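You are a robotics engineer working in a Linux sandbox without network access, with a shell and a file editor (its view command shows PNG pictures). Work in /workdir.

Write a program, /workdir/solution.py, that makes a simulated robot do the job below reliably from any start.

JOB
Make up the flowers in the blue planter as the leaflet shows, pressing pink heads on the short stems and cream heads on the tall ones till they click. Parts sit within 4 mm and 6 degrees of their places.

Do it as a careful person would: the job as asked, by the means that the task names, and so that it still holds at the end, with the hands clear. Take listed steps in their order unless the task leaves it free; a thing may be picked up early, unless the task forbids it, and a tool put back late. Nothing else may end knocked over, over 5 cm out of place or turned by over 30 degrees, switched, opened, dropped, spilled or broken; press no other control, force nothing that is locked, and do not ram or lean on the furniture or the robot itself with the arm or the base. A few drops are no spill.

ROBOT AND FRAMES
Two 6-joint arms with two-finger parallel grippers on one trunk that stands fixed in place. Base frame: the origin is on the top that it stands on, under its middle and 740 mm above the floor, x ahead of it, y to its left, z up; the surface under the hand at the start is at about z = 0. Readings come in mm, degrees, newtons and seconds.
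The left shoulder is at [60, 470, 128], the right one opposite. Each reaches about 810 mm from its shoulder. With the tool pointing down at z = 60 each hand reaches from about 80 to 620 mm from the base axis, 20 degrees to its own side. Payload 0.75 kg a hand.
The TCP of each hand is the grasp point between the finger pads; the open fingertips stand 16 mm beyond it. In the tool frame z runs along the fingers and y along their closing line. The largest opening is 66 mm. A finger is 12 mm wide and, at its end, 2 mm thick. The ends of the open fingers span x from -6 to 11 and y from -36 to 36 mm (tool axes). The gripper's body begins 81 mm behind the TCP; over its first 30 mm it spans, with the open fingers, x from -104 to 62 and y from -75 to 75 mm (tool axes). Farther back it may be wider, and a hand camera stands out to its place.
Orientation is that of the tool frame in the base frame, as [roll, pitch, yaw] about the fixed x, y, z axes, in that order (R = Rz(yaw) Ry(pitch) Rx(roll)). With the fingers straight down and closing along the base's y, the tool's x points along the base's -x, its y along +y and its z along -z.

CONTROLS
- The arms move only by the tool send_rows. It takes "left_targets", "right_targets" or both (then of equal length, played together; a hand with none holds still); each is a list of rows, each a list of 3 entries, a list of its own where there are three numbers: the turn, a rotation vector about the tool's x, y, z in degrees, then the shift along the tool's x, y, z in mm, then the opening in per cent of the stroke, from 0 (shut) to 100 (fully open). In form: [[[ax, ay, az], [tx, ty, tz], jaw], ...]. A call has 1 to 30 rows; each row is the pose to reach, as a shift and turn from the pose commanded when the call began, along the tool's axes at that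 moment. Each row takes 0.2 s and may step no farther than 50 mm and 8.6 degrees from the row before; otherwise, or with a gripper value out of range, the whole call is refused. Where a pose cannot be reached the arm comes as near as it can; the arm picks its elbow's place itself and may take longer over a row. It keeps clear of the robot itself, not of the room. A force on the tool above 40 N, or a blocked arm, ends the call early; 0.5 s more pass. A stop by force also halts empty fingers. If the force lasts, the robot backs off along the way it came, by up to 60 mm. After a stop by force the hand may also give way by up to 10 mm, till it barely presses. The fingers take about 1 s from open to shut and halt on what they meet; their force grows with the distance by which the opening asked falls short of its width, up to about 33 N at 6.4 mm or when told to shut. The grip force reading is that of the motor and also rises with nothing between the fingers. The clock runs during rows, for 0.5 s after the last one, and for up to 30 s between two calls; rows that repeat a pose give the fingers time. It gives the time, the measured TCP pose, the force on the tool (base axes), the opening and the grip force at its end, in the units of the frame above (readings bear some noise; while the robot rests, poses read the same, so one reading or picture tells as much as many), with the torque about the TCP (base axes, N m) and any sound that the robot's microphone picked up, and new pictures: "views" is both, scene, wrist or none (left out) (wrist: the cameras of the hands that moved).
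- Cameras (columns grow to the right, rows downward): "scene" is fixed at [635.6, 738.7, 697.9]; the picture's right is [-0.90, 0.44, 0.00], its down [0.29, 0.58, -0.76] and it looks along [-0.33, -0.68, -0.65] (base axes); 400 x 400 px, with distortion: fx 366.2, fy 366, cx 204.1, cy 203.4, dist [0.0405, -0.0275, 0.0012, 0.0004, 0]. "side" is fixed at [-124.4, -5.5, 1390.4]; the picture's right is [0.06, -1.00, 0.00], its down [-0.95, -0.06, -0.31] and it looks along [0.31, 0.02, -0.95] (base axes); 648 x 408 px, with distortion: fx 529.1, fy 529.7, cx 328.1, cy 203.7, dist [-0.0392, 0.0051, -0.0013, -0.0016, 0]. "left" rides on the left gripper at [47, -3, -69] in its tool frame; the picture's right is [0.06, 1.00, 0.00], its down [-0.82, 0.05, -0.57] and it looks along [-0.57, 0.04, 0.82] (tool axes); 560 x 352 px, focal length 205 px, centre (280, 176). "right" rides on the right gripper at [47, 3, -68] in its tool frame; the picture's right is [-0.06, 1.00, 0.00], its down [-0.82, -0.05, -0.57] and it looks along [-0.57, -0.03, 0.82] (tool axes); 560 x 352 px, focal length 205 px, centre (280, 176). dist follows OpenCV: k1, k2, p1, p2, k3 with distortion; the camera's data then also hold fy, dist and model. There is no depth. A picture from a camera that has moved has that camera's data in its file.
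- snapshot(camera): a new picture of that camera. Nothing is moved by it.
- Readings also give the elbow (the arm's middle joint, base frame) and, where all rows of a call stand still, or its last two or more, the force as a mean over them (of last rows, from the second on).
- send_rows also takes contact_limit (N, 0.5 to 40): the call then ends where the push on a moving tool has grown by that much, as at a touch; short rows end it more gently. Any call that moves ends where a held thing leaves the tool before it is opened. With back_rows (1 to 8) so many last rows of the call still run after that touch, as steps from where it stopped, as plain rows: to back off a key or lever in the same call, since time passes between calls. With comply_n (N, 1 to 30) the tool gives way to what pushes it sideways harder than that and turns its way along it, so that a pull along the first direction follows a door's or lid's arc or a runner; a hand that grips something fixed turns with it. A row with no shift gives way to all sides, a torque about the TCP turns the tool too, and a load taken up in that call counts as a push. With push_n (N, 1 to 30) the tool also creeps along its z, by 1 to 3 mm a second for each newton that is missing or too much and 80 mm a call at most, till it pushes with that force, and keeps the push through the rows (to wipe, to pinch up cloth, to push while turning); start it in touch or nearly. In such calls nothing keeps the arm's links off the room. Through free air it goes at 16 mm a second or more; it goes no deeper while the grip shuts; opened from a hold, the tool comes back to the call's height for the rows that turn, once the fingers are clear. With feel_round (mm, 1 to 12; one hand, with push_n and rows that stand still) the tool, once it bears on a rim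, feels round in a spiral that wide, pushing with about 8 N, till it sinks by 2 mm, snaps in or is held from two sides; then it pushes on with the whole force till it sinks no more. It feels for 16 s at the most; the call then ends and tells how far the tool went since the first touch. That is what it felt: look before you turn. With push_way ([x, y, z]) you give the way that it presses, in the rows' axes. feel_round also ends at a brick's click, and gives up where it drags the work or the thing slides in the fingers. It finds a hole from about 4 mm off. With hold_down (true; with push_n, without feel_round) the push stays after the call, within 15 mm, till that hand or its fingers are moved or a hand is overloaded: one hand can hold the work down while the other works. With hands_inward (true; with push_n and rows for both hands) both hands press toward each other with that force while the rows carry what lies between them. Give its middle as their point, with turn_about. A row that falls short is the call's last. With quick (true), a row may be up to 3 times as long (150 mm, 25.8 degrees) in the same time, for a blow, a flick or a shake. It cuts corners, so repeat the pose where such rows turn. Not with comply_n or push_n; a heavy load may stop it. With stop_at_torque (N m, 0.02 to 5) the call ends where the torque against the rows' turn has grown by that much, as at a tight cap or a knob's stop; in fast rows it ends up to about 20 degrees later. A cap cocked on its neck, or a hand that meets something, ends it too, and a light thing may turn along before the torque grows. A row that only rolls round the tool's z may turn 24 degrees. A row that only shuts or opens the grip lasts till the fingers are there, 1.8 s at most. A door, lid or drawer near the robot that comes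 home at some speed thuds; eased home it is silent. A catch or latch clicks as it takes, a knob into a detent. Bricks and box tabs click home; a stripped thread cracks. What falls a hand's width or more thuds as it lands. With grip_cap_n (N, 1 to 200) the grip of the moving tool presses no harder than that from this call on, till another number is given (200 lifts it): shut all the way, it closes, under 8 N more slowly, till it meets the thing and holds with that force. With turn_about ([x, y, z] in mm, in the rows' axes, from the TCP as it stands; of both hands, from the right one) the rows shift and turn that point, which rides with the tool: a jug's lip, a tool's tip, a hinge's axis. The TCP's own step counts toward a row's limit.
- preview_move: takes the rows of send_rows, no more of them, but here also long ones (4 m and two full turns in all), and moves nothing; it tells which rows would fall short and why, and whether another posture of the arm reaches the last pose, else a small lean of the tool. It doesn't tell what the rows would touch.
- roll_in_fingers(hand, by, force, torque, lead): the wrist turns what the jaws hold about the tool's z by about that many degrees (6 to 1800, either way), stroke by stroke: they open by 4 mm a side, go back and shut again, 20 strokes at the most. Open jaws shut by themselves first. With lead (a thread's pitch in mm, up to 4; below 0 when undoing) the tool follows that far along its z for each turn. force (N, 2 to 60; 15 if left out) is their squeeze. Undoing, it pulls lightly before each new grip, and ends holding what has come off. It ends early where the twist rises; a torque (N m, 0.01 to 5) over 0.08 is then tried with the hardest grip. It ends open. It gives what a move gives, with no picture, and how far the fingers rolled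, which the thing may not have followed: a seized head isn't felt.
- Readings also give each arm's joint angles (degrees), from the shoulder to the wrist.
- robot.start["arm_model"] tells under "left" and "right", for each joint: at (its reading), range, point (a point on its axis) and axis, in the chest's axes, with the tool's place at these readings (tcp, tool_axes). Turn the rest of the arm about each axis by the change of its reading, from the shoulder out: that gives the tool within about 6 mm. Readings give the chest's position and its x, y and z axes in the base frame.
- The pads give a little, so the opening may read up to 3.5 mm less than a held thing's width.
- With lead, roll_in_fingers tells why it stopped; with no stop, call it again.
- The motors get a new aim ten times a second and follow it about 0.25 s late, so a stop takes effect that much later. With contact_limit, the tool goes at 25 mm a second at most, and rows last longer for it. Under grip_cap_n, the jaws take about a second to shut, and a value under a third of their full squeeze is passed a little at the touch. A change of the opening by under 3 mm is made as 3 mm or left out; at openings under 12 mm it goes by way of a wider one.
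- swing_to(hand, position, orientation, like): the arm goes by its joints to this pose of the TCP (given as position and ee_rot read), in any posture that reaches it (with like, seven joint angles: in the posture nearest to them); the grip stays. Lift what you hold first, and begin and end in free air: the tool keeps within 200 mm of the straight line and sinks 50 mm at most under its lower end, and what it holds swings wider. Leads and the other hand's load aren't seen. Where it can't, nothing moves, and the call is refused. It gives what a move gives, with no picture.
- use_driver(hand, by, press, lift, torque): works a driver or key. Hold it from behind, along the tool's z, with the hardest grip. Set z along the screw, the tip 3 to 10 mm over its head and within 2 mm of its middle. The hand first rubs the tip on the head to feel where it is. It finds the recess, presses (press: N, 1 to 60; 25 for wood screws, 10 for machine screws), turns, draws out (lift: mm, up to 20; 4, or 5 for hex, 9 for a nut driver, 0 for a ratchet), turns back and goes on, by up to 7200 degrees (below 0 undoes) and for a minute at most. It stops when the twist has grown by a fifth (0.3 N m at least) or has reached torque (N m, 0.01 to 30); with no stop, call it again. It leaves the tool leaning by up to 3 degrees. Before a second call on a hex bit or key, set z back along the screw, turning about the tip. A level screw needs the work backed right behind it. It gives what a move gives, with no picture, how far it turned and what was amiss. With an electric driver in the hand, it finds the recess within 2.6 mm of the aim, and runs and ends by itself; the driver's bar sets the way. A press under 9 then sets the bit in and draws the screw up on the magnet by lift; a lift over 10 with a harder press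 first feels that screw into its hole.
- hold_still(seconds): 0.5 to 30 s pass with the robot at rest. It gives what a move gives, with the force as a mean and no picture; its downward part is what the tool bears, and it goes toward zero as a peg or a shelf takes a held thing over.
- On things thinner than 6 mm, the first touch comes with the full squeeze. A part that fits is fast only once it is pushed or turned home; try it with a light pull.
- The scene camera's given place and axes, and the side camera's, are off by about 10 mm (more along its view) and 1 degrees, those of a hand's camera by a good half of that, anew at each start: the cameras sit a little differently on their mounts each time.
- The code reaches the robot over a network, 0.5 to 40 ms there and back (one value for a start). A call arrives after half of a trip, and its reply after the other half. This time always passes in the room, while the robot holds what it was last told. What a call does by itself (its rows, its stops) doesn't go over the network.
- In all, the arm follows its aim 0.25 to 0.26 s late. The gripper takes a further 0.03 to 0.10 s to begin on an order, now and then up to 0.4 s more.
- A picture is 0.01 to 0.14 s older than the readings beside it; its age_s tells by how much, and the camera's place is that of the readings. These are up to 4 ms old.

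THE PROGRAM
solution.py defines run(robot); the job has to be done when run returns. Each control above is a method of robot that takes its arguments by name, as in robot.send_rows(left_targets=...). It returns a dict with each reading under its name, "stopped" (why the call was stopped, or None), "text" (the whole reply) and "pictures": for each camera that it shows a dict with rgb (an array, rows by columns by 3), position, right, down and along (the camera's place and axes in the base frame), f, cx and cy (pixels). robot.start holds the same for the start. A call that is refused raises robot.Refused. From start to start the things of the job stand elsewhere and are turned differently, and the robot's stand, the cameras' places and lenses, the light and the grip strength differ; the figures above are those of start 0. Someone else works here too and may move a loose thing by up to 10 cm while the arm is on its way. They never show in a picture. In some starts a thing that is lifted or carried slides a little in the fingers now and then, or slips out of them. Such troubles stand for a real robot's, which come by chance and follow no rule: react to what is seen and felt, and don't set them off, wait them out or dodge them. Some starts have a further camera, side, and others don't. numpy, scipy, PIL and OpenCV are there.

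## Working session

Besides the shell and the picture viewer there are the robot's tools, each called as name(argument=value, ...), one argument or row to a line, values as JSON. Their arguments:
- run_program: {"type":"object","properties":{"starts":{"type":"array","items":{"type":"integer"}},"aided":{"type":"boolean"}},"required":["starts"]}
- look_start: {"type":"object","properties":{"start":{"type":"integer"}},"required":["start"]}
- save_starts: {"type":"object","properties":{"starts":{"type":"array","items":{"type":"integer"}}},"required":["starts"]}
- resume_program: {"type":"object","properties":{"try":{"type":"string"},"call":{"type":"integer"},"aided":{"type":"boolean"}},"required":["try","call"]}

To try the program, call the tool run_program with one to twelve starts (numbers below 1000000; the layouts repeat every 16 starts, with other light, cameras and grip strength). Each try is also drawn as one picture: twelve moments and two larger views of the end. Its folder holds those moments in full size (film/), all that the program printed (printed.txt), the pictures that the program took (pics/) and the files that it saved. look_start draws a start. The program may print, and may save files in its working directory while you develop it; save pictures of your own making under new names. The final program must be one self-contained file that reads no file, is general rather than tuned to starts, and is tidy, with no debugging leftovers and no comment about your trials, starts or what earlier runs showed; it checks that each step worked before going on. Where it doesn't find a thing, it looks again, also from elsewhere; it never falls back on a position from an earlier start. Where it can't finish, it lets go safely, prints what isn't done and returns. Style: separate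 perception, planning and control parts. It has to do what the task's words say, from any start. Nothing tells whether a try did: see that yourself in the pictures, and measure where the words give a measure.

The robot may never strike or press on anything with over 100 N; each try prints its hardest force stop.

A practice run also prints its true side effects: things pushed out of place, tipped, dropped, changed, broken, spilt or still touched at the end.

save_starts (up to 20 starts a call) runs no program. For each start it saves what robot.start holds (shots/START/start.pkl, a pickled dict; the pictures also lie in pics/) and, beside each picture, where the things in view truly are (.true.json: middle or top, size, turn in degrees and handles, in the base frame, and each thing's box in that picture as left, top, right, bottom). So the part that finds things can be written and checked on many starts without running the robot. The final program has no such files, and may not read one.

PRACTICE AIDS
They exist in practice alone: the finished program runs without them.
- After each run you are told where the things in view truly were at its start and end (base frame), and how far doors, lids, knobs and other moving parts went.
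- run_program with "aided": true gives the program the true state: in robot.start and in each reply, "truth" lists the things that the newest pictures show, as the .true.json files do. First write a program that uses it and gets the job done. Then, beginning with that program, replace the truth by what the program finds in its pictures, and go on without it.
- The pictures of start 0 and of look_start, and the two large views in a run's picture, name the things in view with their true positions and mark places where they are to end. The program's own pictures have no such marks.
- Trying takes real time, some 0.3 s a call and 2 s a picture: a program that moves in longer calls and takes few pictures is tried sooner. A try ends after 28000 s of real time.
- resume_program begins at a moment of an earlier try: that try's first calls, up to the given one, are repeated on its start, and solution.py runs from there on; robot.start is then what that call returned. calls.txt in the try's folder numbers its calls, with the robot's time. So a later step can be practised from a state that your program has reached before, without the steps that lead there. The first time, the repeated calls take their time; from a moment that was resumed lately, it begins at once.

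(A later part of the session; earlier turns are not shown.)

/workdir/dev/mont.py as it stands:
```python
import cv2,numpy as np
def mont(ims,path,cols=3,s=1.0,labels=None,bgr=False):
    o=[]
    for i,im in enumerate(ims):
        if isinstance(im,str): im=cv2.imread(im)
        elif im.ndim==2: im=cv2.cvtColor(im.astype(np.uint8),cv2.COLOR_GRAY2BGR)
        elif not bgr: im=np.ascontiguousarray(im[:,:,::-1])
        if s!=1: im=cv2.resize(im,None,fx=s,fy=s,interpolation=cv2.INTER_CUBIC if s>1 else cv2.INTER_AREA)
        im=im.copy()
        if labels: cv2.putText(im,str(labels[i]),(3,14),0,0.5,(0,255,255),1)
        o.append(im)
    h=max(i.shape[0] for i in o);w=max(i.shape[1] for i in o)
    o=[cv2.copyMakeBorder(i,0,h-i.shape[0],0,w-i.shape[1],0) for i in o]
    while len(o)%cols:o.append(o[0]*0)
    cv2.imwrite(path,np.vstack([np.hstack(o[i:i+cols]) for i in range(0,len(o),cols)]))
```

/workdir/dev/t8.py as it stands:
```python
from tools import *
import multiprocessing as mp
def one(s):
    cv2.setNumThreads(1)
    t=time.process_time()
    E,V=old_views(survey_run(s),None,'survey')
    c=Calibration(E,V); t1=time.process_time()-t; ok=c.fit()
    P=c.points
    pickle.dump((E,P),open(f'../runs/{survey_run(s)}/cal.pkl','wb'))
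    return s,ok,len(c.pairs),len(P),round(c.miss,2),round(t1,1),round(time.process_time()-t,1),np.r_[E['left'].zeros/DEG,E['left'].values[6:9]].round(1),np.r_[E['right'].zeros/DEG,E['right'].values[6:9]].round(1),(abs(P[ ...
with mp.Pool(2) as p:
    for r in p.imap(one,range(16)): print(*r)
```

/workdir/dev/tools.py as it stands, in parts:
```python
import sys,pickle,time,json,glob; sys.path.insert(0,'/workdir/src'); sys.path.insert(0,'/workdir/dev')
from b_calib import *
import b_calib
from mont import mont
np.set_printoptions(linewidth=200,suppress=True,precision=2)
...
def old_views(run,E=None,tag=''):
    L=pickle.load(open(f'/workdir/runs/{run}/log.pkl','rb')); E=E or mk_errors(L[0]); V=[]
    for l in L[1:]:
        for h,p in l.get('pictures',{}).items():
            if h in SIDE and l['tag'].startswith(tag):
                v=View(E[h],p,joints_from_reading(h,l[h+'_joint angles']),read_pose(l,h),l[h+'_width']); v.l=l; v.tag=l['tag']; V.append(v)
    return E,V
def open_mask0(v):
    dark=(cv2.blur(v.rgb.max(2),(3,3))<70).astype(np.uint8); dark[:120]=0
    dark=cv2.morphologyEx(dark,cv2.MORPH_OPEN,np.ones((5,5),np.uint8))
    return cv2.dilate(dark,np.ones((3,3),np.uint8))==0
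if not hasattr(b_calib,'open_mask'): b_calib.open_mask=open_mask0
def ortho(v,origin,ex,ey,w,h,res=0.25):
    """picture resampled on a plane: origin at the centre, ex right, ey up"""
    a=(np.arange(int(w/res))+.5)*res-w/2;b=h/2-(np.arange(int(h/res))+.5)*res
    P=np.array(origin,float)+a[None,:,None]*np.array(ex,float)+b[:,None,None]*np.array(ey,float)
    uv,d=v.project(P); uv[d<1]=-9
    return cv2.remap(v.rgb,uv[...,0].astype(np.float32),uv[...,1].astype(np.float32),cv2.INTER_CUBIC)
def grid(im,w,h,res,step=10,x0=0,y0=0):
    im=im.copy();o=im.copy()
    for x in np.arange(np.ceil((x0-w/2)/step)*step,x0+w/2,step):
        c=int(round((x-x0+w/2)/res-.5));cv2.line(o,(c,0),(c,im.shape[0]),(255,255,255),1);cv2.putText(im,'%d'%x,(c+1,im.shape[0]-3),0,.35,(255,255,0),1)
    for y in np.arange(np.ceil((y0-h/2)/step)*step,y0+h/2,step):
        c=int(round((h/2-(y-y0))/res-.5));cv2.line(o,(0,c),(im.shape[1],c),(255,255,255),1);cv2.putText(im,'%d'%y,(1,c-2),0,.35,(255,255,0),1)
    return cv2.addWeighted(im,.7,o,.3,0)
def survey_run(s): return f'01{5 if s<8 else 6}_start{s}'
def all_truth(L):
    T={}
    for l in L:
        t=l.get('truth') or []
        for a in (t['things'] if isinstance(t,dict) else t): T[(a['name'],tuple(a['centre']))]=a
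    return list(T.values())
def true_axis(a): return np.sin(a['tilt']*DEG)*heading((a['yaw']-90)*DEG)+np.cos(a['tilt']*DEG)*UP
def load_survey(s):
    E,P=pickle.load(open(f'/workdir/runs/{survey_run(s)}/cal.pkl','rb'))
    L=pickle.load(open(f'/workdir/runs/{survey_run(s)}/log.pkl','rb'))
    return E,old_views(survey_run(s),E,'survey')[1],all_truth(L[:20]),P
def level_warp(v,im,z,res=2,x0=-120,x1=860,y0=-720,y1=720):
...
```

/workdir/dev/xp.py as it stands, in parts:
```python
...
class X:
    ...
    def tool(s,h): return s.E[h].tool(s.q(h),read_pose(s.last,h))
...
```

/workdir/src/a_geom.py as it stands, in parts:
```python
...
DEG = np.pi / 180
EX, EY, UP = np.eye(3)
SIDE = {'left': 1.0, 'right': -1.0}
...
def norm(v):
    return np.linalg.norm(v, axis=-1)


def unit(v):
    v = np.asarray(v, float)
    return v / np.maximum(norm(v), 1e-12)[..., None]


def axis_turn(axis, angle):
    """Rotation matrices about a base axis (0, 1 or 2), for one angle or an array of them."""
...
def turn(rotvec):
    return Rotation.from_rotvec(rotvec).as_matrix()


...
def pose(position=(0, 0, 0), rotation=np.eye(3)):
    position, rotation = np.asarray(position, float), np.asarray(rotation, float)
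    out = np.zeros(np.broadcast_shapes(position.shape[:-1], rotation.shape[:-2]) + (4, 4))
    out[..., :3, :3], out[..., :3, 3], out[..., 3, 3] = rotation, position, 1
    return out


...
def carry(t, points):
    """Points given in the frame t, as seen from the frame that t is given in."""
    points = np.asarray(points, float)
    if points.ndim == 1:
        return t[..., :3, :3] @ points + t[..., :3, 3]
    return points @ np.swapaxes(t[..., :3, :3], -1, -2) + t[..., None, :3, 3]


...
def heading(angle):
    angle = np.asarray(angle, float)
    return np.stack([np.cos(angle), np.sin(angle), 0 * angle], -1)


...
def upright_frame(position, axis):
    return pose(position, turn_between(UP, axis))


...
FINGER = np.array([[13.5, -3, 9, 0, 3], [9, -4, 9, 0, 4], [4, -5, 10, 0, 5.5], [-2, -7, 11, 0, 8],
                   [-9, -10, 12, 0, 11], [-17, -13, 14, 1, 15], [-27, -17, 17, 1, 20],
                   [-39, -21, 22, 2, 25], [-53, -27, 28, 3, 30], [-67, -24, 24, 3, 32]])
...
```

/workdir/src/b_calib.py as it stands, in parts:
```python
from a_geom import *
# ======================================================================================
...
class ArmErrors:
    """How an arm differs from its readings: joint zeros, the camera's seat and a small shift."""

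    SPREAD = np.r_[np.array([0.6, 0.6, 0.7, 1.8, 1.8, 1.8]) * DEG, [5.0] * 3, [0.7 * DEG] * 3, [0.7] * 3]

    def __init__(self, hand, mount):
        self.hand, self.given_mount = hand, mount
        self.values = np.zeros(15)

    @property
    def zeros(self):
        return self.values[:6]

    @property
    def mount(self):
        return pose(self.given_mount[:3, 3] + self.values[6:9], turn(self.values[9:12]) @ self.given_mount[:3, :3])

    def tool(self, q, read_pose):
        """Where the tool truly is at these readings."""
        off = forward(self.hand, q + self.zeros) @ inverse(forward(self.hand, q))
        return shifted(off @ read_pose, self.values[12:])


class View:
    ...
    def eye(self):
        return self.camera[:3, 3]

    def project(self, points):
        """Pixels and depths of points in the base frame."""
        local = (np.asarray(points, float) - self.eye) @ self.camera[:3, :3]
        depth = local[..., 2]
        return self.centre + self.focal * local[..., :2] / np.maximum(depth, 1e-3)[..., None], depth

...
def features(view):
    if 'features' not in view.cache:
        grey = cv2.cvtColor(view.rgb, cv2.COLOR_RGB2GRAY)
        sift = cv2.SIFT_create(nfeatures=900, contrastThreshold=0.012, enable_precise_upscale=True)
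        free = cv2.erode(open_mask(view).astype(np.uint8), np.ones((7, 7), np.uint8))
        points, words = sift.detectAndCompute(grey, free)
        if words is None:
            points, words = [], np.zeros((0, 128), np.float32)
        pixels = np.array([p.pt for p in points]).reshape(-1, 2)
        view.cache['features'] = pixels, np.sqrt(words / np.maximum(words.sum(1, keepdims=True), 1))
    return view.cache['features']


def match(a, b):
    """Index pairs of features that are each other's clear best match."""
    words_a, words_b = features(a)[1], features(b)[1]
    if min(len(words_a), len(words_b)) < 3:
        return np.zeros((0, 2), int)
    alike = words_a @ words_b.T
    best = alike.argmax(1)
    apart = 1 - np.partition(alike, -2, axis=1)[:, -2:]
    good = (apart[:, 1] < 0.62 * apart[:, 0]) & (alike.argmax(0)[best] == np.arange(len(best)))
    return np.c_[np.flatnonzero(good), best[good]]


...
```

View /workdir/v/a.png

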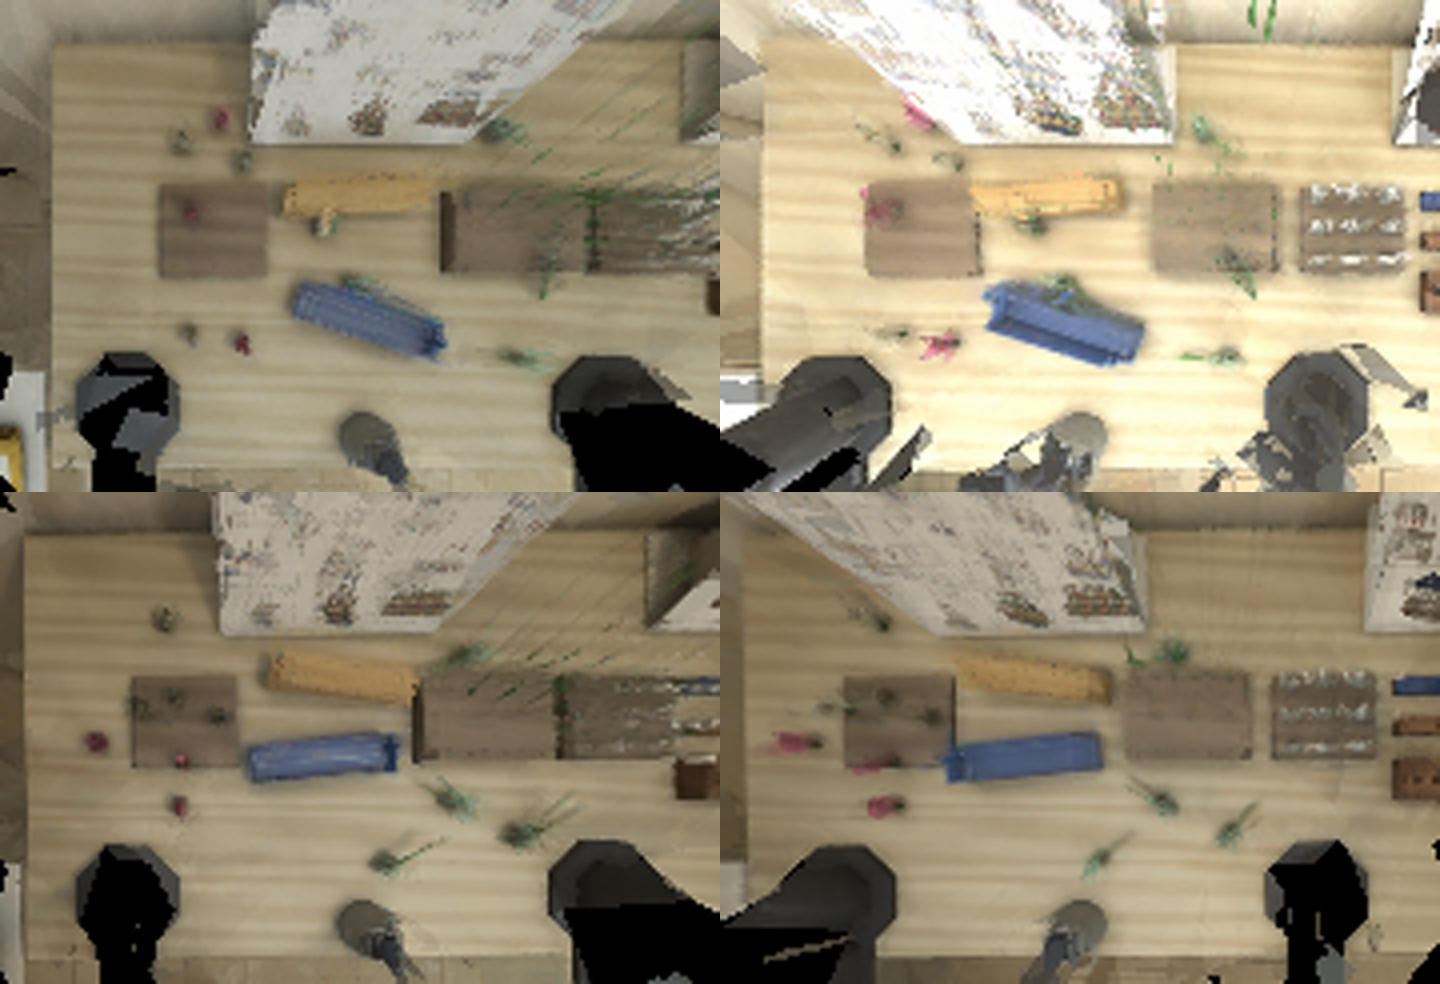

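```bash
cd /workdir/dev; cat > t10.py <<'E'
from tools import *
import warnings; warnings.simplefilter('ignore')
rng=np.random.default_rng(0)
S={}
def add(k,x): S.setdefault(k,[]).append(x)
for s in range(16):
    E,V,T,P=load_survey(s)
    for h in SIDE:
        U=[v for v in V if v.hand==h]; 
        G=np.c_[rng.uniform(0,520,3000),rng.uniform(-520,520,3000),np.zeros(3000)]
        def samp(v,X):
            uv,d=v.project(X); u=np.round(uv).astype(int); ok=(d>5)&(u[:,0]>=0)&(u[:,0]<560)&(u[:,1]>=0)&(u[:,1]<352)
            u=u[ok]; u=u[v.m[u[:,1],u[:,0]]]; return v.sm[u[:,1],u[:,0]]
        for v in U: v.m=open_mask0(v); v.sm=cv2.GaussianBlur(v.rgb.astype(np.float32),(0,0),.6)
        tab=np.median(np.vstack([samp(v,G) for v in U]),0)
        f=lambda c:(lambda l:np.c_[l[:,1],l[:,0]-l[:,1],l[:,2]-l[:,1],np.full(len(l),s*2+(h=='right'))])(np.log(c/tab+.04))
        for v in U:
            add('all',f(samp(v,G[:600])))
            for a in T:
                c=np.array(a['centre'])
                if norm(c-v.eye)>600: continue
                R=axis_turn(2,a['yaw']*DEG); n=a['name']
                if 'planter' in n: add('planter',f(samp(v,c+(rng.uniform(-1,1,(60,3))*[120,25,12])@R.T)))
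                if 'block' in n: add('block',f(samp(v,c+(rng.uniform(-1,1,(60,3))*[115,20,15])@R.T)))
                if 'pink' in n: add('pink',f(samp(v,c+[0,0,5]+rng.uniform(-1,1,(30,3))*8)))
                if 'sprig' in n: add('sprig',f(samp(v,c+true_axis(a)*30+rng.uniform(-1,1,(30,3))*6)))
                if 'stem' in n:
                    for z in (-20,0,20,40):
                        x=f(samp(v,c+[0,0,z]+rng.uniform(-1,1,(12,3))*4))
                        if len(x): add('stem',x[[x[:,1].argmin()]])
ims=[]
for k in S:
    x=np.vstack(S[k]); S[k]=x
    print(k,len(x),np.percentile(x[:,:3],[5,25,50,75,95],axis=0).T.round(2).tolist())
    for (i,j,ri,rj) in((1,2,(-1,1.4),(-.8,1.2)),):
        H=np.histogram2d(x[:,j],x[:,i],(200,240),(rj,ri))[0][::-1]; H=np.log1p(H); im=cv2.applyColorMap((H/H.max()*255).astype(np.uint8),cv2.COLORMAP_INFERNO)
        im=cv2.resize(im,None,fx=2,fy=2,interpolation=0); ims.append(grid(im,240,200,.5,20,20,20))
mont(ims,'../v/a.png',3,1,list(S),bgr=True)
E
python t10.py
```

```text
all 152891 [[-0.64, -0.23, 0.04, 0.2, 0.33], [-0.21, -0.04, -0.01, 0.02, 0.07], [-0.16, -0.02, 0.01, 0.03, 0.34]]
planter 14067 [[-0.77, -0.4, -0.29, -0.16, 0.16], [-0.28, -0.24, -0.21, -0.18, -0.09], [0.25, 0.37, 0.43, 0.47, 0.53]]
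block 13948 [[-0.22, 0.02, 0.09, 0.16, 0.24], [0.03, 0.06, 0.08, 0.1, 0.12], [-0.25, -0.2, -0.17, -0.14, -0.08]]
sprig 22965 [[-0.59, -0.21, -0.02, 0.14, 0.27], [-0.27, -0.23, -0.21, -0.19, -0.02], [-0.13, -0.02, 0.01, 0.04, 0.07]]
pink 8787 [[-1.47, -1.11, -0.87, -0.65, -0.07], [-0.09, 0.34, 0.46, 0.5, 0.55], [-0.35, 0.13, 0.28, 0.34, 0.4]]
stem 6121 [[-0.75, -0.57, -0.43, -0.28, -0.1], [-0.43, -0.37, -0.31, -0.23, -0.1], [-0.44, -0.38, -0.33, -0.27, -0.1]]
```

View /workdir/v/a.png

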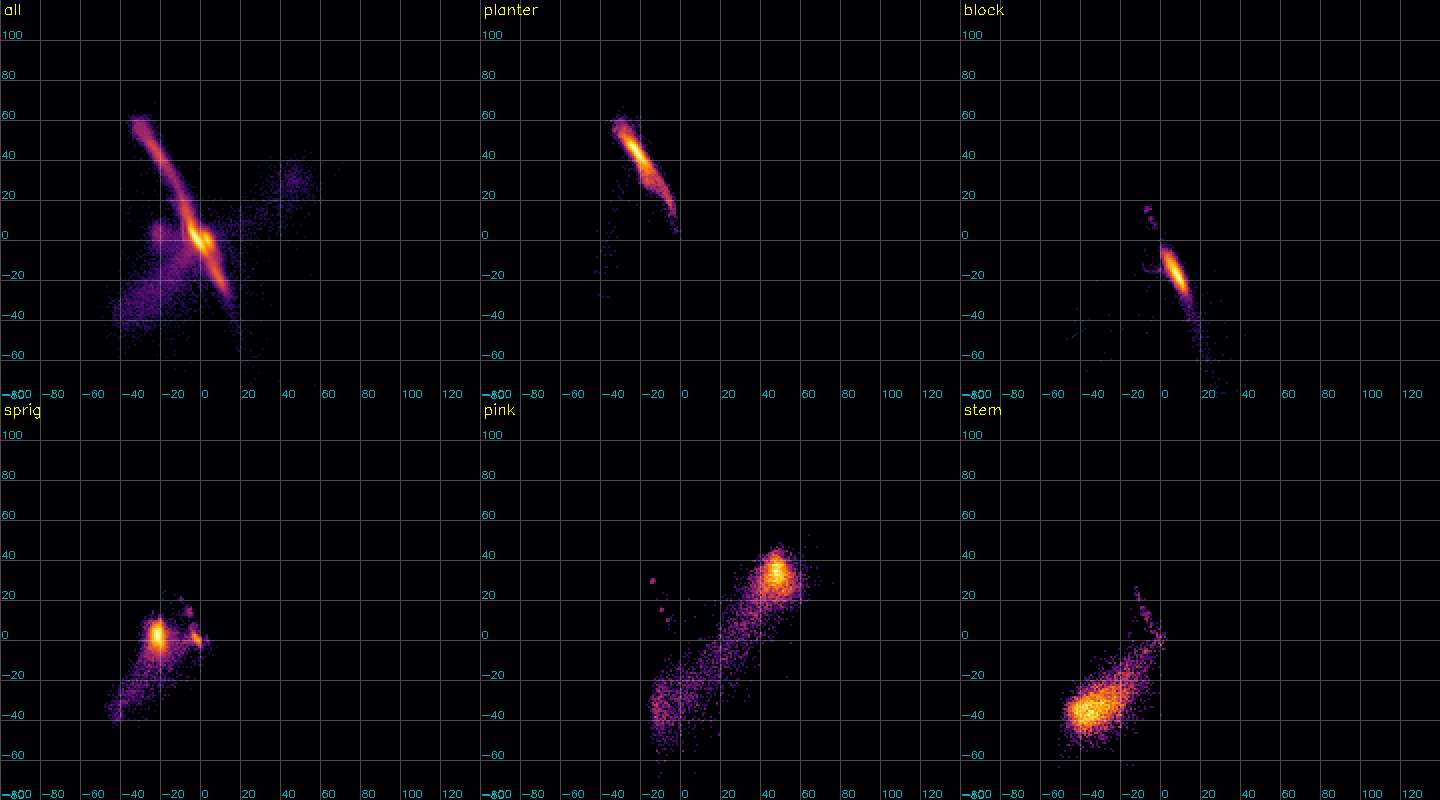

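```bash
cd /workdir/dev; cat > t11.py <<'E'
from tools import *
rng=np.random.default_rng(0)
def table(U):
    G=np.c_[rng.uniform(0,520,3000),rng.uniform(-520,520,3000),np.zeros(3000)];o=[]
    for v in U:
        uv,d=v.project(G); u=np.round(uv).astype(int); ok=(d>5)&(u[:,0]>=0)&(u[:,0]<560)&(u[:,1]>=0)&(u[:,1]<352)
        u=u[ok]; u=u[open_mask0(v)[u[:,1],u[:,0]]]; o.append(v.rgb[u[:,1],u[:,0]])
    return np.median(np.vstack(o),0)
ims=[]
for s,h,i in((3,'left',2),(3,'right',9),(12,'left',2),(7,'left',0)):
    E,V,T,P=load_survey(s); U=[v for v in V if v.hand==h]; tab=table(U); v=U[i]
    l=np.log(cv2.GaussianBlur(v.rgb.astype(np.float32),(0,0),.6)/tab+.04); a=l[...,0]-l[...,1]; b=l[...,2]-l[...,1]
    g=-(a+.45*b); c=b-.45*a
    ims+=[v.rgb[:250],np.clip(128+g*600,0,255)[:250],np.clip(128+c*400,0,255)[:250]]
mont(ims,'../v/a.png',3,1)
E
python t11.py
```

```text
(no output)
```

View /workdir/v/a.png

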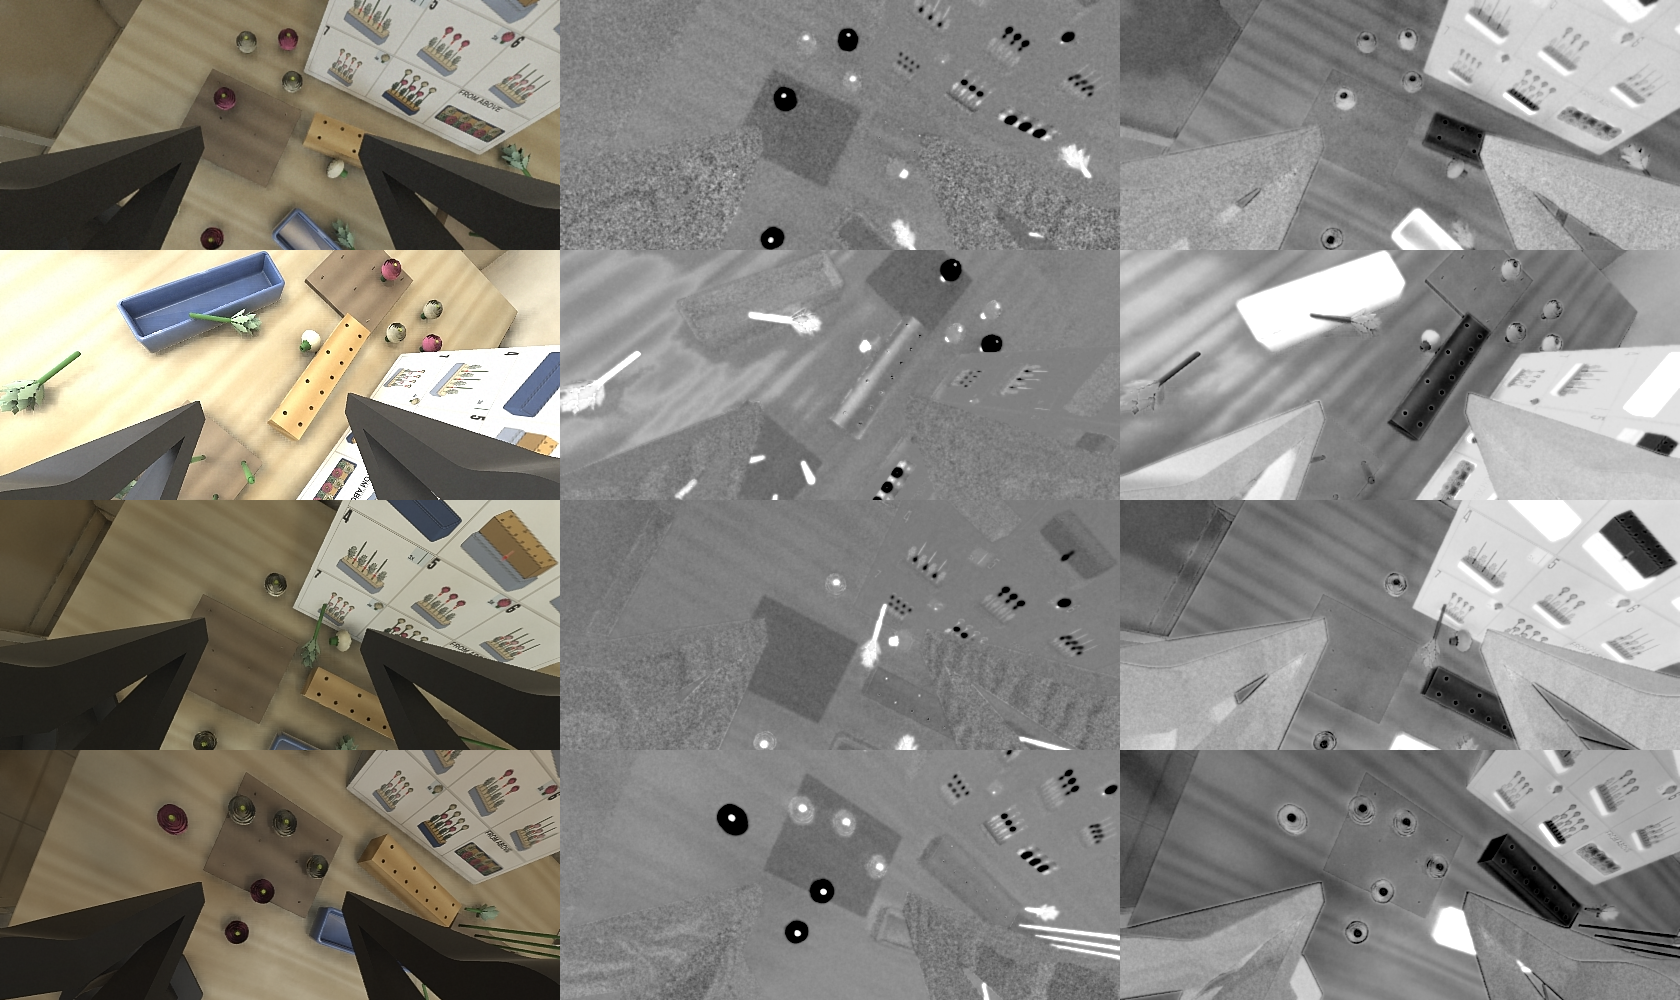

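```bash
cd /workdir/src; cat > b_parts.py <<'E'
from a_geom import *
# ======================================================================================
# The parts. Each one's frame has its origin at the foot and its z toward the top.
# ======================================================================================

PLANTER_SIZE = np.array([272.0, 74.0, 44.0])
BLOCK_SIZE = np.array([256.0, 58.0, 50.0])
PLANTER_FLOOR = 8.0
FRONT_HOLES = np.array([[x, -16.0, 0] for x in range(-105, 106, 35)])
BACK_HOLES = np.array([[x, 16.0, 0] for x in range(-105, 106, 70)])
HOLES = np.vstack([FRONT_HOLES, BACK_HOLES])
LENGTH = {'sprig': 122.0, 'short stem': 134.0, 'tall stem': 181.0, 'pink head': 40.0, 'cream head': 40.0}
STEM_RADIUS, PEG_LENGTH, BARE_STALK = 3.5, 10.0, 66.0
BOWL_HEIGHT, BOWL_RADIUS = 26.0, 21.0


class Piece:
    """A convex piece of a part. Its colour names what sets its outline off; a mark is seen only from above."""

    def __init__(self, corners, colour, mark=False):
        self.corners, self.colour, self.mark = np.array(corners, float), colour, mark


def lathe(profile, colour, mark=False, at=(0, 0, 0)):
    """A round piece, from (height, radius) pairs."""
    ring = heading(np.arange(20) * np.pi / 10)
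    return Piece(np.vstack([at + z * UP + radius * ring for z, radius in profile]), colour, mark)


def slab(size, profile, rounding, colour):
    """A box with round upright edges, from (height, inset) pairs."""
    arcs = [(np.sign(heading(start + 45 * DEG)), heading(start + np.linspace(0, 90, 4) * DEG))
            for start in np.arange(4) * 90 * DEG]
    return Piece(np.vstack([corner * (size / 2 - rounding) + (rounding - inset) * arc + z * UP
                            for z, inset in profile for corner, arc in arcs]), colour)


def stem_shape(length):
    return [lathe([(0, 2.8), (1.5, STEM_RADIUS), (length - PEG_LENGTH, STEM_RADIUS)], 'green'),
            lathe([(length - PEG_LENGTH, 2.2), (length - 1, 2.2), (length, 1.5)], 'green')]


def head_shape(colour):
    return [lathe([(0, 6.6), (11, 6.6)], 'green'), lathe([(29, 4.2)], 'green', True),
            lathe([(12, 12), (16, 17.5), (21, 20), (BOWL_HEIGHT, BOWL_RADIUS), (33, 19), (38, 13)], colour)]


SHAPES = {
    'planter': [slab(PLANTER_SIZE, [(0, 2), (2, 0), (42, 0), (44, 2)], 8, 'blue')],
    'block': [slab(BLOCK_SIZE, [(0, 0), (49, 0), (50, 1)], 1.5, 'oak')]
    + [lathe([(BLOCK_SIZE[2], 3.9)], 'dark', True, hole) for hole in HOLES],
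    'sprig': [lathe([(0, 2.8), (1.5, STEM_RADIUS), (BARE_STALK + 10, STEM_RADIUS)], 'green'),
              lathe([(BARE_STALK, 4), (88, 21), (108, 21), (122, 8)], None)],
    'short stem': stem_shape(LENGTH['short stem']),
    'tall stem': stem_shape(LENGTH['tall stem']),
    'pink head': head_shape('pink'),
    'cream head': head_shape(None),
}
E
git init -q .. 2>/dev/null; mv b_calib.py c_calib.py; sed -i 's/^from a_geom import \*/from b_parts import */' c_calib.py
python - <<'E'
import re
s=open('c_calib.py').read()
s=s.replace('''    SPREAD = np.r_[np.array([0.6, 0.6, 0.7, 1.8, 1.8, 1.8]) * DEG, [5.0] * 3, [0.7 * DEG] * 3, [0.7] * 3]

    def __init__(self, hand, mount):
        self.hand, self.given_mount = hand, mount
        self.values = np.zeros(15)
''','''    SPREAD = np.r_[np.array([1.2, 0.5, 0.6, 3.2, 1.8, 3.0]) * DEG, [5.0] * 3, [0.7 * DEG] * 3, [0.7] * 3]

    def __init__(self, hand, mount):
        self.hand, self.given_mount = hand, mount
        self.values = np.zeros(15)
        self.table_colour = np.ones(3)
''')
s=s.replace('''        free = cv2.erode(open_mask(view).astype(np.uint8), np.ones((7, 7), np.uint8))
        points, words = sift.detectAndCompute(grey, free)
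''','''        points, words = sift.detectAndCompute(grey, None)
''')
s=s.replace('''    words_a, words_b = features(a)[1], features(b)[1]
''','''    (pixels_a, words_a), (pixels_b, words_b) = features(a), features(b)
''')
s=s.replace('''    return np.c_[np.flatnonzero(good), best[good]]
''','''    on_fingers = (a.hand == b.hand) & (norm(pixels_a - pixels_b[best]) < 6)
    return np.c_[np.arange(len(best)), best][good & ~on_fingers]
''')
open('c_calib.py','w').write(s)
E
cat > d_fit.py <<'E'
from c_calib import *
# ======================================================================================
# Perception: colours, and fitting a part's outline to pictures
# ======================================================================================


def ramp(value, low, high):
    return np.clip((value - low) / (high - low), 0, 1)


def sample(image, pixels):
    """The image's values at a table of pixels; zero outside it."""
    return cv2.remap(image, pixels.astype(np.float32), None, cv2.INTER_LINEAR)


def clear_mask(view):
    """One where the camera sees past its own fingers, else zero."""
    if 'clear' not in view.cache:
        mask = np.ones((view.height, view.width), np.uint8)
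        for side in (-1, 1):
            cuts = [[[x, side * (view.opening / 2 + y), z] for x in (low, high) for y in (inner, outer)]
                    for z, low, high, inner, outer in np.vstack([[16.5, -3, 9, 0, 2], FINGER])]
            pixels = view.project(carry(view.tool, cuts))[0].astype(np.int32)
            for pair in zip(pixels, pixels[1:]):
                cv2.fillConvexPoly(mask, cv2.convexHull(np.vstack(pair)), 0)
        view.cache['clear'] = cv2.erode(mask, np.ones((3, 3), np.uint8), borderValue=0).astype(np.float32)
    return view.cache['clear']


def measure_table_colour(views):
    """The median colour of the work area, which is mostly bare table, in one camera's pictures."""
    spots = np.stack(np.meshgrid(np.arange(0, 520, 13), np.arange(-520, 520, 13), 0), -1)[:, :, 0]
    seen = []
    for view in views:
        pixels = view.project(spots)[0]
        seen.append(sample(view.rgb, pixels)[sample(clear_mask(view), pixels) == 1])
    return np.maximum(np.median(np.vstack(seen), 0), 1)


def tints(view):
    """Brightness, greenness and coolness of each pixel, all relative to the table."""
    if 'tints' not in view.cache:
        smooth = cv2.GaussianBlur(view.rgb.astype(np.float32), (0, 0), 0.6)
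        red, green, blue = cv2.split(np.log(smooth / view.errors.table_colour.astype(np.float32) + 0.06))
        view.cache['tints'] = green, 1.45 * green - red - 0.45 * blue, blue - 0.55 * green - 0.45 * red
    return view.cache['tints']


COLOURS = {
    'green': lambda light, green, cool: np.clip(green / 0.4, -0.1, 1.3),
    'stalk': lambda light, green, cool: ramp(green, 0.1, 0.25) * ramp(-cool, -0.06, 0.02),
    'leaf': lambda light, green, cool: ramp(green, 0.08, 0.15) * ramp(cool, -0.02, 0.05),
    'pink': lambda light, green, cool: ramp(-green, 0.08, 0.4),
    'blue': lambda light, green, cool: ramp(cool, 0.2, 0.4) * ramp(light, -1.6, -1.2),
    'oak': lambda light, green, cool: ramp(-cool, 0.04, 0.16) * ramp(-green, -0.2, -0.1),
    'dark': lambda light, green, cool: ramp(cv2.dilate(light, np.ones((9, 9))) - light, 0.15, 1.0),
}


def colour_map(view, colour):
    if colour not in view.cache:
        view.cache[colour] = COLOURS[colour](*tints(view))
    return view.cache[colour]


def outline(view, frame, shape, spacing=2.0):
    """For each coloured piece: points of its visible outline, their pixels and outward normals."""
    hulls = []
    for piece in shape:
        corners = carry(frame, piece.corners)
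        pixels, depth = view.project(corners)
        facing = unit(view.eye - corners.mean(0)) @ frame[:3, 2]
        if depth.min() > 15 and (not piece.mark or facing > (0.62 if piece.colour == 'green' else 0.3)):
            order = cv2.convexHull(pixels.astype(np.float32), returnPoints=False)[:, 0]
            sides = pixels[np.roll(order, -1)] - pixels[order]
            hulls.append((piece, corners[order], pixels[order], depth[order], sides,
                          unit(sides)[:, ::-1] * [1, -1], norm(corners.mean(0) - view.eye)))
    for piece, corners, pixels, depth, sides, normals, distance in hulls:
        if piece.colour is None:
            continue
        reached = np.r_[0, np.cumsum(norm(sides))]
        at = np.linspace(0, reached[-1], int(np.clip(reached[-1] / spacing, 8, 160)), endpoint=False) + 1e-3
        k = np.searchsorted(reached[1:-1], at)
        share = ((at - reached[k]) / norm(sides)[k])[:, None]
        spots, after = pixels[k] + share * sides[k], (k + 1) % len(pixels)
        share = share / (share + (1 - share) * (depth[after] / depth[k])[:, None])
        shown = sample(clear_mask(view), spots[None])[0] == 1
        for other, _, its_pixels, _, _, its_normals, its_distance in hulls:
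            hides = other.colour in (piece.colour, None) or its_distance < distance or other.colour == 'green'
            if hides and other is not piece and not other.mark and not piece.mark:
                shown &= ((spots[:, None] - its_pixels) * its_normals).sum(2).max(1) > 1
        if shown.any():
            points = corners[k] + share * (corners[after] - corners[k])
            yield piece, points[shown], spots[shown], normals[k][shown]


def find_edges(view, colour, pixels, normals, reach):
    """How far along each normal the colour ends, and how clearly (0 to 1)."""
    steps = np.arange(-np.ceil(reach) - 2, np.ceil(reach) + 2.1, 0.5)
    line = pixels[:, None] + steps[:, None] * normals[:, None]
    amount, clear = sample(colour_map(view, colour), line), sample(clear_mask(view), line)
    drop = np.clip(amount[:, :-6] - amount[:, 6:], 0, 1) * (clear[:, :-6] * clear[:, 6:] == 1)
    rgb = sample(view.rgb, line).astype(float)
    change, steps = norm(rgb[:, 4:-2] - rgb[:, 2:-4]), steps[3:-3]
    best = (drop * np.sqrt(change) / (1 + (steps / reach) ** 2)).argmax(1)
    near = (np.abs(steps - steps[best, None]) < 1.1) * (change ** 3 + 1e-6)
    return near @ steps / near.sum(1), ramp(drop[np.arange(len(best)), best], 0.15, 0.5)


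class Fit:
    """A part's frame, fitted so that its outline lies on the edges in the pictures.

    spread tells how far it may shift (mm) and turn (degrees) about the pivot, along the given axes.
    With a carrier (a function of the view) the frame is one relative to what that gives.
    """

    def __init__(self, shape, frame, views, spread, pivot=(0, 0, 0), axes=np.eye(3), carrier=None):
        self.shape, self.views, self.carrier = shape, views, carrier or (lambda view: np.eye(4))
        self.first, self.axes, self.pivot = frame, axes, carry(frame, pivot)
        self.spread = np.array(spread, float) * [1, 1, 1, DEG, DEG, DEG]
        self.frame, self.moved = frame, np.zeros(6)
        self.agreement, self.count, self.doubt = 0.0, 0, np.diag(self.spread ** 2)

    def run(self, reach=6.0):
        """Edges are first sought within reach (mm), then ever nearer."""
        while True:
            self.step(reach)
            if reach < 0.8:
                return self
            reach *= 0.55

    def step(self, reach):
        rows, misses, weights, hits = [], [], [], []
        for view in self.views:
            base = self.carrier(view)
            axes, pivot = base[:3, :3] @ self.axes, carry(base, self.pivot + self.axes @ self.moved[:3])
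            for piece, points, pixels, normals in outline(view, base @ self.frame, self.shape):
                depth = view.project(points)[1]
                span = np.clip(reach * view.focal / depth.mean(), 1.5, 30)
                miss, clearness = find_edges(view, piece.colour, pixels, normals, span)
                away = -(normals * (pixels - view.centre)).sum(1)
                slope = np.c_[view.focal * normals, away] / depth[:, None] @ view.camera[:3, :3].T
                rows.append(np.c_[slope @ axes, np.cross(points - pivot, slope) @ axes] * self.spread)
                misses.append(miss)
                weights.append(clearness / (1 + (1.6 * miss / span) ** 2) ** 2 / (0.7 * span) ** 2)
                hits.append(clearness * (np.abs(miss) < 1.5))
        if not rows:
            return
        rows, misses, weights, hits = map(np.concatenate, (rows, misses, weights, hits))
        firmness = rows.T @ (rows * weights[:, None]) + np.eye(6)
        self.moved += self.spread * np.linalg.solve(firmness, rows.T @ (weights * misses) - self.moved / self.spread)
        spin = turn(self.axes @ self.moved[3:])
        self.frame = pose(self.pivot + self.axes @ self.moved[:3] - spin @ self.pivot, spin) @ self.first
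        self.agreement, self.count = hits.mean(), hits.sum()
        self.doubt = np.linalg.inv(firmness) * np.outer(self.spread, self.spread)
E
cd ../dev; python - <<'E'
s=open('tools.py').read()
s=s.replace("from b_calib import *\nimport b_calib\n","import importlib,os\nfor _m in sorted(os.listdir('/workdir/src')):\n    if _m.endswith('.py'): exec(f'from {_m[:-3]} import *')\nimport c_calib; sys.modules['b_calib']=c_calib\n")
s=s.replace("if not hasattr(b_calib,'open_mask'): b_calib.open_mask=open_mask0\n","")
s=s.replace("    return E,old_views(survey_run(s),E,'survey')[1],all_truth(L[:20]),P","    V=old_views(survey_run(s),E,'survey')[1]\n    for h in SIDE: E[h].table_colour=measure_table_colour([v for v in V if v.hand==h])\n    return E,V,all_truth(L[:20]),P")
s+='''
def overlay(v,frame,shape,zoom=5,pad=10,size=None,edges=True):
    o=list(outline(v,frame,shape)); 
    c=v.project(carry(frame,np.vstack([p.corners for p in shape])))[0]
    lo=np.clip(c.min(0)-pad,0,[550,342]).astype(int); hi=np.clip(c.max(0)+pad,lo+8,[560,352]).astype(int)
    if size: zoom=size/max(hi-lo)
    im=np.clip(v.rgb[lo[1]:hi[1],lo[0]:hi[0]]*(170/v.errors.table_colour),0,255).astype(np.uint8)
    im=cv2.resize(im,None,fx=zoom,fy=zoom,interpolation=cv2.INTER_CUBIC)
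    for piece,P,px,n in o:
        m,w=find_edges(v,piece.colour,px,n,1.5)
        for p,nn,mm,ww in zip(px,n,m,w):
            cv2.circle(im,tuple(((p-lo+.5)*zoom).astype(int)),1,(255,255,0) if ww>.5 else (255,0,0),-1)
    return im
def true_frame(a,O=np.zeros(3)):
    c=np.array(a['centre'])+O; n=a['name']
    if 'planter' in n or 'block' in n: return pose(c-UP*a['size'][2]/2,axis_turn(2,a['yaw']*DEG))
    ax=true_axis(a); return upright_frame(c-ax*a['size'][2]/2,ax)
def kind_of(a):
    n=a['name']
    for k,w in (('planter','planter'),('block','block'),('sprig','sprig'),('short stem','short'),('tall stem','tall'),('pink head','pink'),('cream head','cream')):
        if w in n: return k
'''
open('tools.py','w').write(s)
E
OMP_NUM_THREADS=1 OPENBLAS_NUM_THREADS=1 python t8.py | cut -c1-200
cat > t12.py <<'E'
from tools import *
for s in range(16):
    E,V,T,P=load_survey(s); o=[]
    for a in T:
        k=kind_of(a); t=time.time()
        f=Fit(SHAPES[k],true_frame(a),V,[10,10,10,2,2,4]).run(12)
        o.append((k,f.moved[:3],f.moved[3:]/DEG,f.agreement,time.time()-t,f.frame))
    b=[x for x in o if x[0]=='block'][0]; p=[x for x in o if x[0]=='planter'][0]
    print(s,'block',b[1],b[2],round(b[3],2),'planter',p[1],p[2],round(p[3],2),'pink',np.median([x[1] for x in o if x[0]=='pink head'],0),'tall',np.median([x[1] for x in o if x[0]=='tall stem'],0),round(sum(x[4] for x in o),1))
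E
python t12.py
```

```text
0 True 13207 391 0.28 6.2 10.1 [-0.5 -0.4 -0.5 -0.3 -1.1 -1.8 -0.3  3.  -4.1] [-0.1  0.  -0.5 -1.9  1.8  2.8 -2.1 -4.2  7.3] 19
1 True 10364 274 0.29 4.4 7.7 [-0.7  0.  -0.5  0.  -0.8 -0.4  4.4 -0.9 -2.3] [-0.5 -0.1  0.  -0.7  1.9 -2.4 -1.8 -3.2  8.5] 29
2 True 11952 437 0.27 5.8 9.4 [ 1.  -0.2  0.5 -1.8 -1.3 -2.3 -2.  -2.4  4.4] [-1.5 -0.1 -0.1  4.9 -1.1 -3.3 -5.4  0.1  7.9] 17
3 True 8766 250 0.33 4.6 7.4 [-0.5 -0.1  0.   0.9  2.   1.1 -7.1 -0.5  6. ] [ 1.4 -0.1  0.1 -4.4  1.7 -2.5  2.8  3.   4.7] 22
4 True 8473 207 0.3 4.5 7.6 [-0.7 -0.1  0.1  1.3 -0.9 -5.4 -7.3  1.2  2.4] [ 0.2 -0.4  0.2 -1.7  0.6 -0.8 -0.4 -2.1  1.7] 30
5 True 10369 337 0.27 5.5 8.9 [-0.4 -0.2 -0.  -0.4 -1.4 -1.  -7.8 -3.5  6.9] [ 0.1 -0.  -0.2 -1.9  1.3  2.8  6.6 -2.  -8.8] 25
6 True 11951 422 0.26 5.3 9.1 [ 0.2  0.2  0.  -0.1 -0.3  0.7  4.6 -2.4  2.7] [-1.  -0.  -0.3  2.7  0.   0.4 -9.4  0.5 15.7] 34
7 True 10443 320 0.26 4.2 7.6 [ 0.5 -0.2  0.1  0.3  1.8  2.1 -0.2  3.3 -2.3] [ 0.2 -0.4  0.1  1.  -0.8 -2.8  3.3 -2.8  3.3] 35
8 True 9329 267 0.28 3.6 6.8 [ 1.1 -0.3 -0.3 -2.5  1.3  1.6 -0.7 -9.4 -3. ] [ 0.9 -0.2 -0.  -2.1 -0.4 -0.2  2.9 -2.9  8.5] 25
9 True 12220 365 0.28 6.8 10.4 [ 0.3 -0.4  0.2 -1.6 -0.6  2.3 -6.7 -1.4  4.7] [-0.2 -0.1 -0.5  0.1  1.1 -1.9 -2.9  3.2  6.3] 14
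10 True 11776 337 0.3 5.3 8.6 [-1.5 -0.3 -0.8  4.5  1.3 -2.1  0.1 -2.9 -4.1] [ 1.2  0.  -0.2 -2.7 -0.6  2.9  0.8  5.6  3. ] 13
11 True 8948 245 0.32 3.4 6.5 [-1.3  0.4 -0.1  2.7 -0.1 -2.6  4.4 -0.3 -7.4] [ 1.3  0.2 -0.1 -4.5  1.1  1.9 -0.2 -3.4  3.7] 24
12 True 9653 346 0.29 4.9 8.2 [ 1.8 -0.1  0.2 -4.1 -0.6 -1.  -8.2 -1.1  3.8] [ 0.5  0.5 -0.1 -0.3 -2.2 -2.7 -4.9  1.3 -0.6] 22
13 True 11515 353 0.26 7.0 10.7 [ 0.2 -0.1 -0.2  0.2  2.3 -2.5 -2.4 -1.2 -2. ] [ 0.7  0.2 -0.5 -1.4  0.8  0.6 -8.7 -3.3  5. ] 13
14 True 11949 373 0.3 6.4 10.1 [ 2.9 -0.2 -0.  -7.9 -1.2 -0.4 -3.7 -0.2  6.3] [ 0.  -0.1  0.  -0.8 -0.8  2.6 -7.8  5.2 10.1] 32
15 True 10550 306 0.3 4.5 7.9 [ 0.1 -0.4 -0.2  0.2  0.8 -5.6 -0.1  1.1 -4.6] [ 0.4  0.3 -0.7 -0.6  0.1  7.  -8.3  3.4  4.9] 36
0 block [ 3.91 -4.52  4.82] [-0.01 -1.5  -0.39] 0.79 planter [ 2.45 -0.48  1.06] [ 0.28  1.18 -0.11] 0.76 pink [ 6.54 -3.29  4.42] tall [-6.21 -2.6   1.43] 3.7
1 block [ 0.43 -4.65  3.  ] [-0.18 -0.56 -0.29] 0.87 planter [ 1.89 -0.77  0.22] [-0.55 -1.5  -0.47] 0.78 pink [ 4.43 -2.99  2.04] tall [-7.81 -2.88  0.82] 3.7
2 block [4.24 2.22 0.59] [-0.05 -0.23  0.6 ] 0.8 planter [ 3.03 -0.09 -2.3 ] [0.31 1.72 0.57] 0.61 pink [ 2.93  2.63 -0.88] tall [-1.03  6.9  -2.2 ] 3.7
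3 block [-5.96 -0.53  4.03] [ 0.29 -1.11  0.28] 0.86 planter [-5.94 -1.33  2.7 ] [-0.21 -2.93  0.12] 0.74 pink [-7.58  0.09  4.36] tall [-11.9    1.86   0.26] 3.9
4 block [ 2.63 -2.32  2.65] [-0.14 -1.47  0.12] 0.8 planter [ 1.21 -0.49  0.04] [-0.21 -0.69 -0.33] 0.84 pink [ 1.38 -1.41  2.16] tall [-5.75  0.23  0.16] 3.7
5 block [ 2.28 -4.85  1.92] [ 0.28 -0.49 -0.34] 0.81 planter [ 2.52 -0.18 -0.51] [ 2.56  0.02 -0.44] 0.75 pink [ 4.67 -4.74  1.17] tall [-6.09 -2.55  0.33] 3.6
6 block [1.77 0.14 0.29] [-0.07 -0.33  0.05] 0.86 planter [ 1.79 -0.01 -2.32] [-0.54 -0.99 -0.11] 0.64 pink [ 1.01  0.57 -0.47] tall [-4.44  3.34 -1.88] 3.6
7 block [-0.11  3.78  2.11] [-0.3  -2.1   0.33] 0.87 planter [-1.47  3.52  0.15] [-0.42 -1.4  -0.02] 0.8 pink [-4.91  2.02  1.27] tall [-4.49  7.47  0.16] 3.5
8 block [ 0.17 -0.19  2.29] [ 0.1  -0.54  0.25] 0.85 planter [-0.42  0.82 -0.59] [-0.27 -0.32 -0.3 ] 0.64 pink [-1.25 -0.26  1.35] tall [-5.04  2.81  0.47] 3.3
9 block [ 1.96 -1.97  3.33] [-0.21 -1.64 -0.1 ] 0.7 planter [ 3.3  -1.62  0.55] [-0.45 -4.02 -0.1 ] 0.78 pink [ 0.72 -2.57  1.9 ] tall [-5.39  0.78  0.87] 3.7
10 block [0.9  1.31 5.39] [-0.39 -0.09  0.16] 0.86 planter [0.22 1.39 1.7 ] [ 0.65  1.22 -0.01] 0.68 pink [0.71 2.22 1.42] tall [-4.    3.99  2.94] 3.6
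11 block [-2.19 -2.53  0.86] [ 0.14 -1.12 -0.47] 0.87 planter [-4.1  -0.28  0.5 ] [0.17 0.9  0.1 ] 0.72 pink [-2.87 -0.86  0.26] tall [-9.49 -0.57 -2.86] 5.3
12 block [ 5.22  1.46 -0.41] [ 0.23 -0.37  0.39] 0.85 planter [ 2.89  0.66 -2.12] [ 0.11  2.05 -0.03] 0.66 pink [ 4.57 -0.14 -0.08] tall [ 2.5   4.35 -2.28] 5.1
13 block [-4.29  2.04  3.14] [-0.01 -0.67  0.25] 0.81 planter [-4.14  0.29  1.82] [-1.47 -0.07 -0.05] 0.8 pink [-5.87  2.04  2.27] tall [-7.66  4.88  0.78] 5.2
14 block [ 5.54 -2.92 -0.05] [ 0.3  -1.69 -0.13] 0.81 planter [ 3.75 -1.05 -1.93] [-0.36  1.12  0.14] 0.71 pink [ 4.28 -3.68 -0.5 ] tall [-1.44 -0.1  -2.76] 5.3
15 block [0.65 0.93 3.  ] [ 0.01 -0.72 -0.28] 0.9 planter [ 2.06  0.3  -0.04] [ 1.13 -2.33  0.18] 0.69 pink [-0.    0.79  2.07] tall [-4.09  3.94  1.86] 4.4
```

```bash
cd /workdir/dev; cat > t13.py <<'E'
from tools import *
ims=[]
for s in range(16):
    E,V,T,P=load_survey(s)
    for h in SIDE:
        U=[v for v in V if v.hand==h]; v=U[0]
        im=np.percentile([u.rgb for u in U],60,axis=0)*(170/E[h].table_colour); w=type('V',(),{})(); 
        v.rgb=np.clip(im,0,255).astype(np.uint8); R=v.tool[:3,:3]
        # plane z=16 in the tool frame
        o=[grid(ortho(v,carry(v.tool,[4,sg*35,16]),R[:,1],R[:,0],20,30,.2),20,30,.2,5,sg*35,4) for sg in(-1,1)]
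        ims.append(np.hstack(o))
mont(ims,'../v/a.png',8,1)
E
python t13.py
```

```text
(no output)
```

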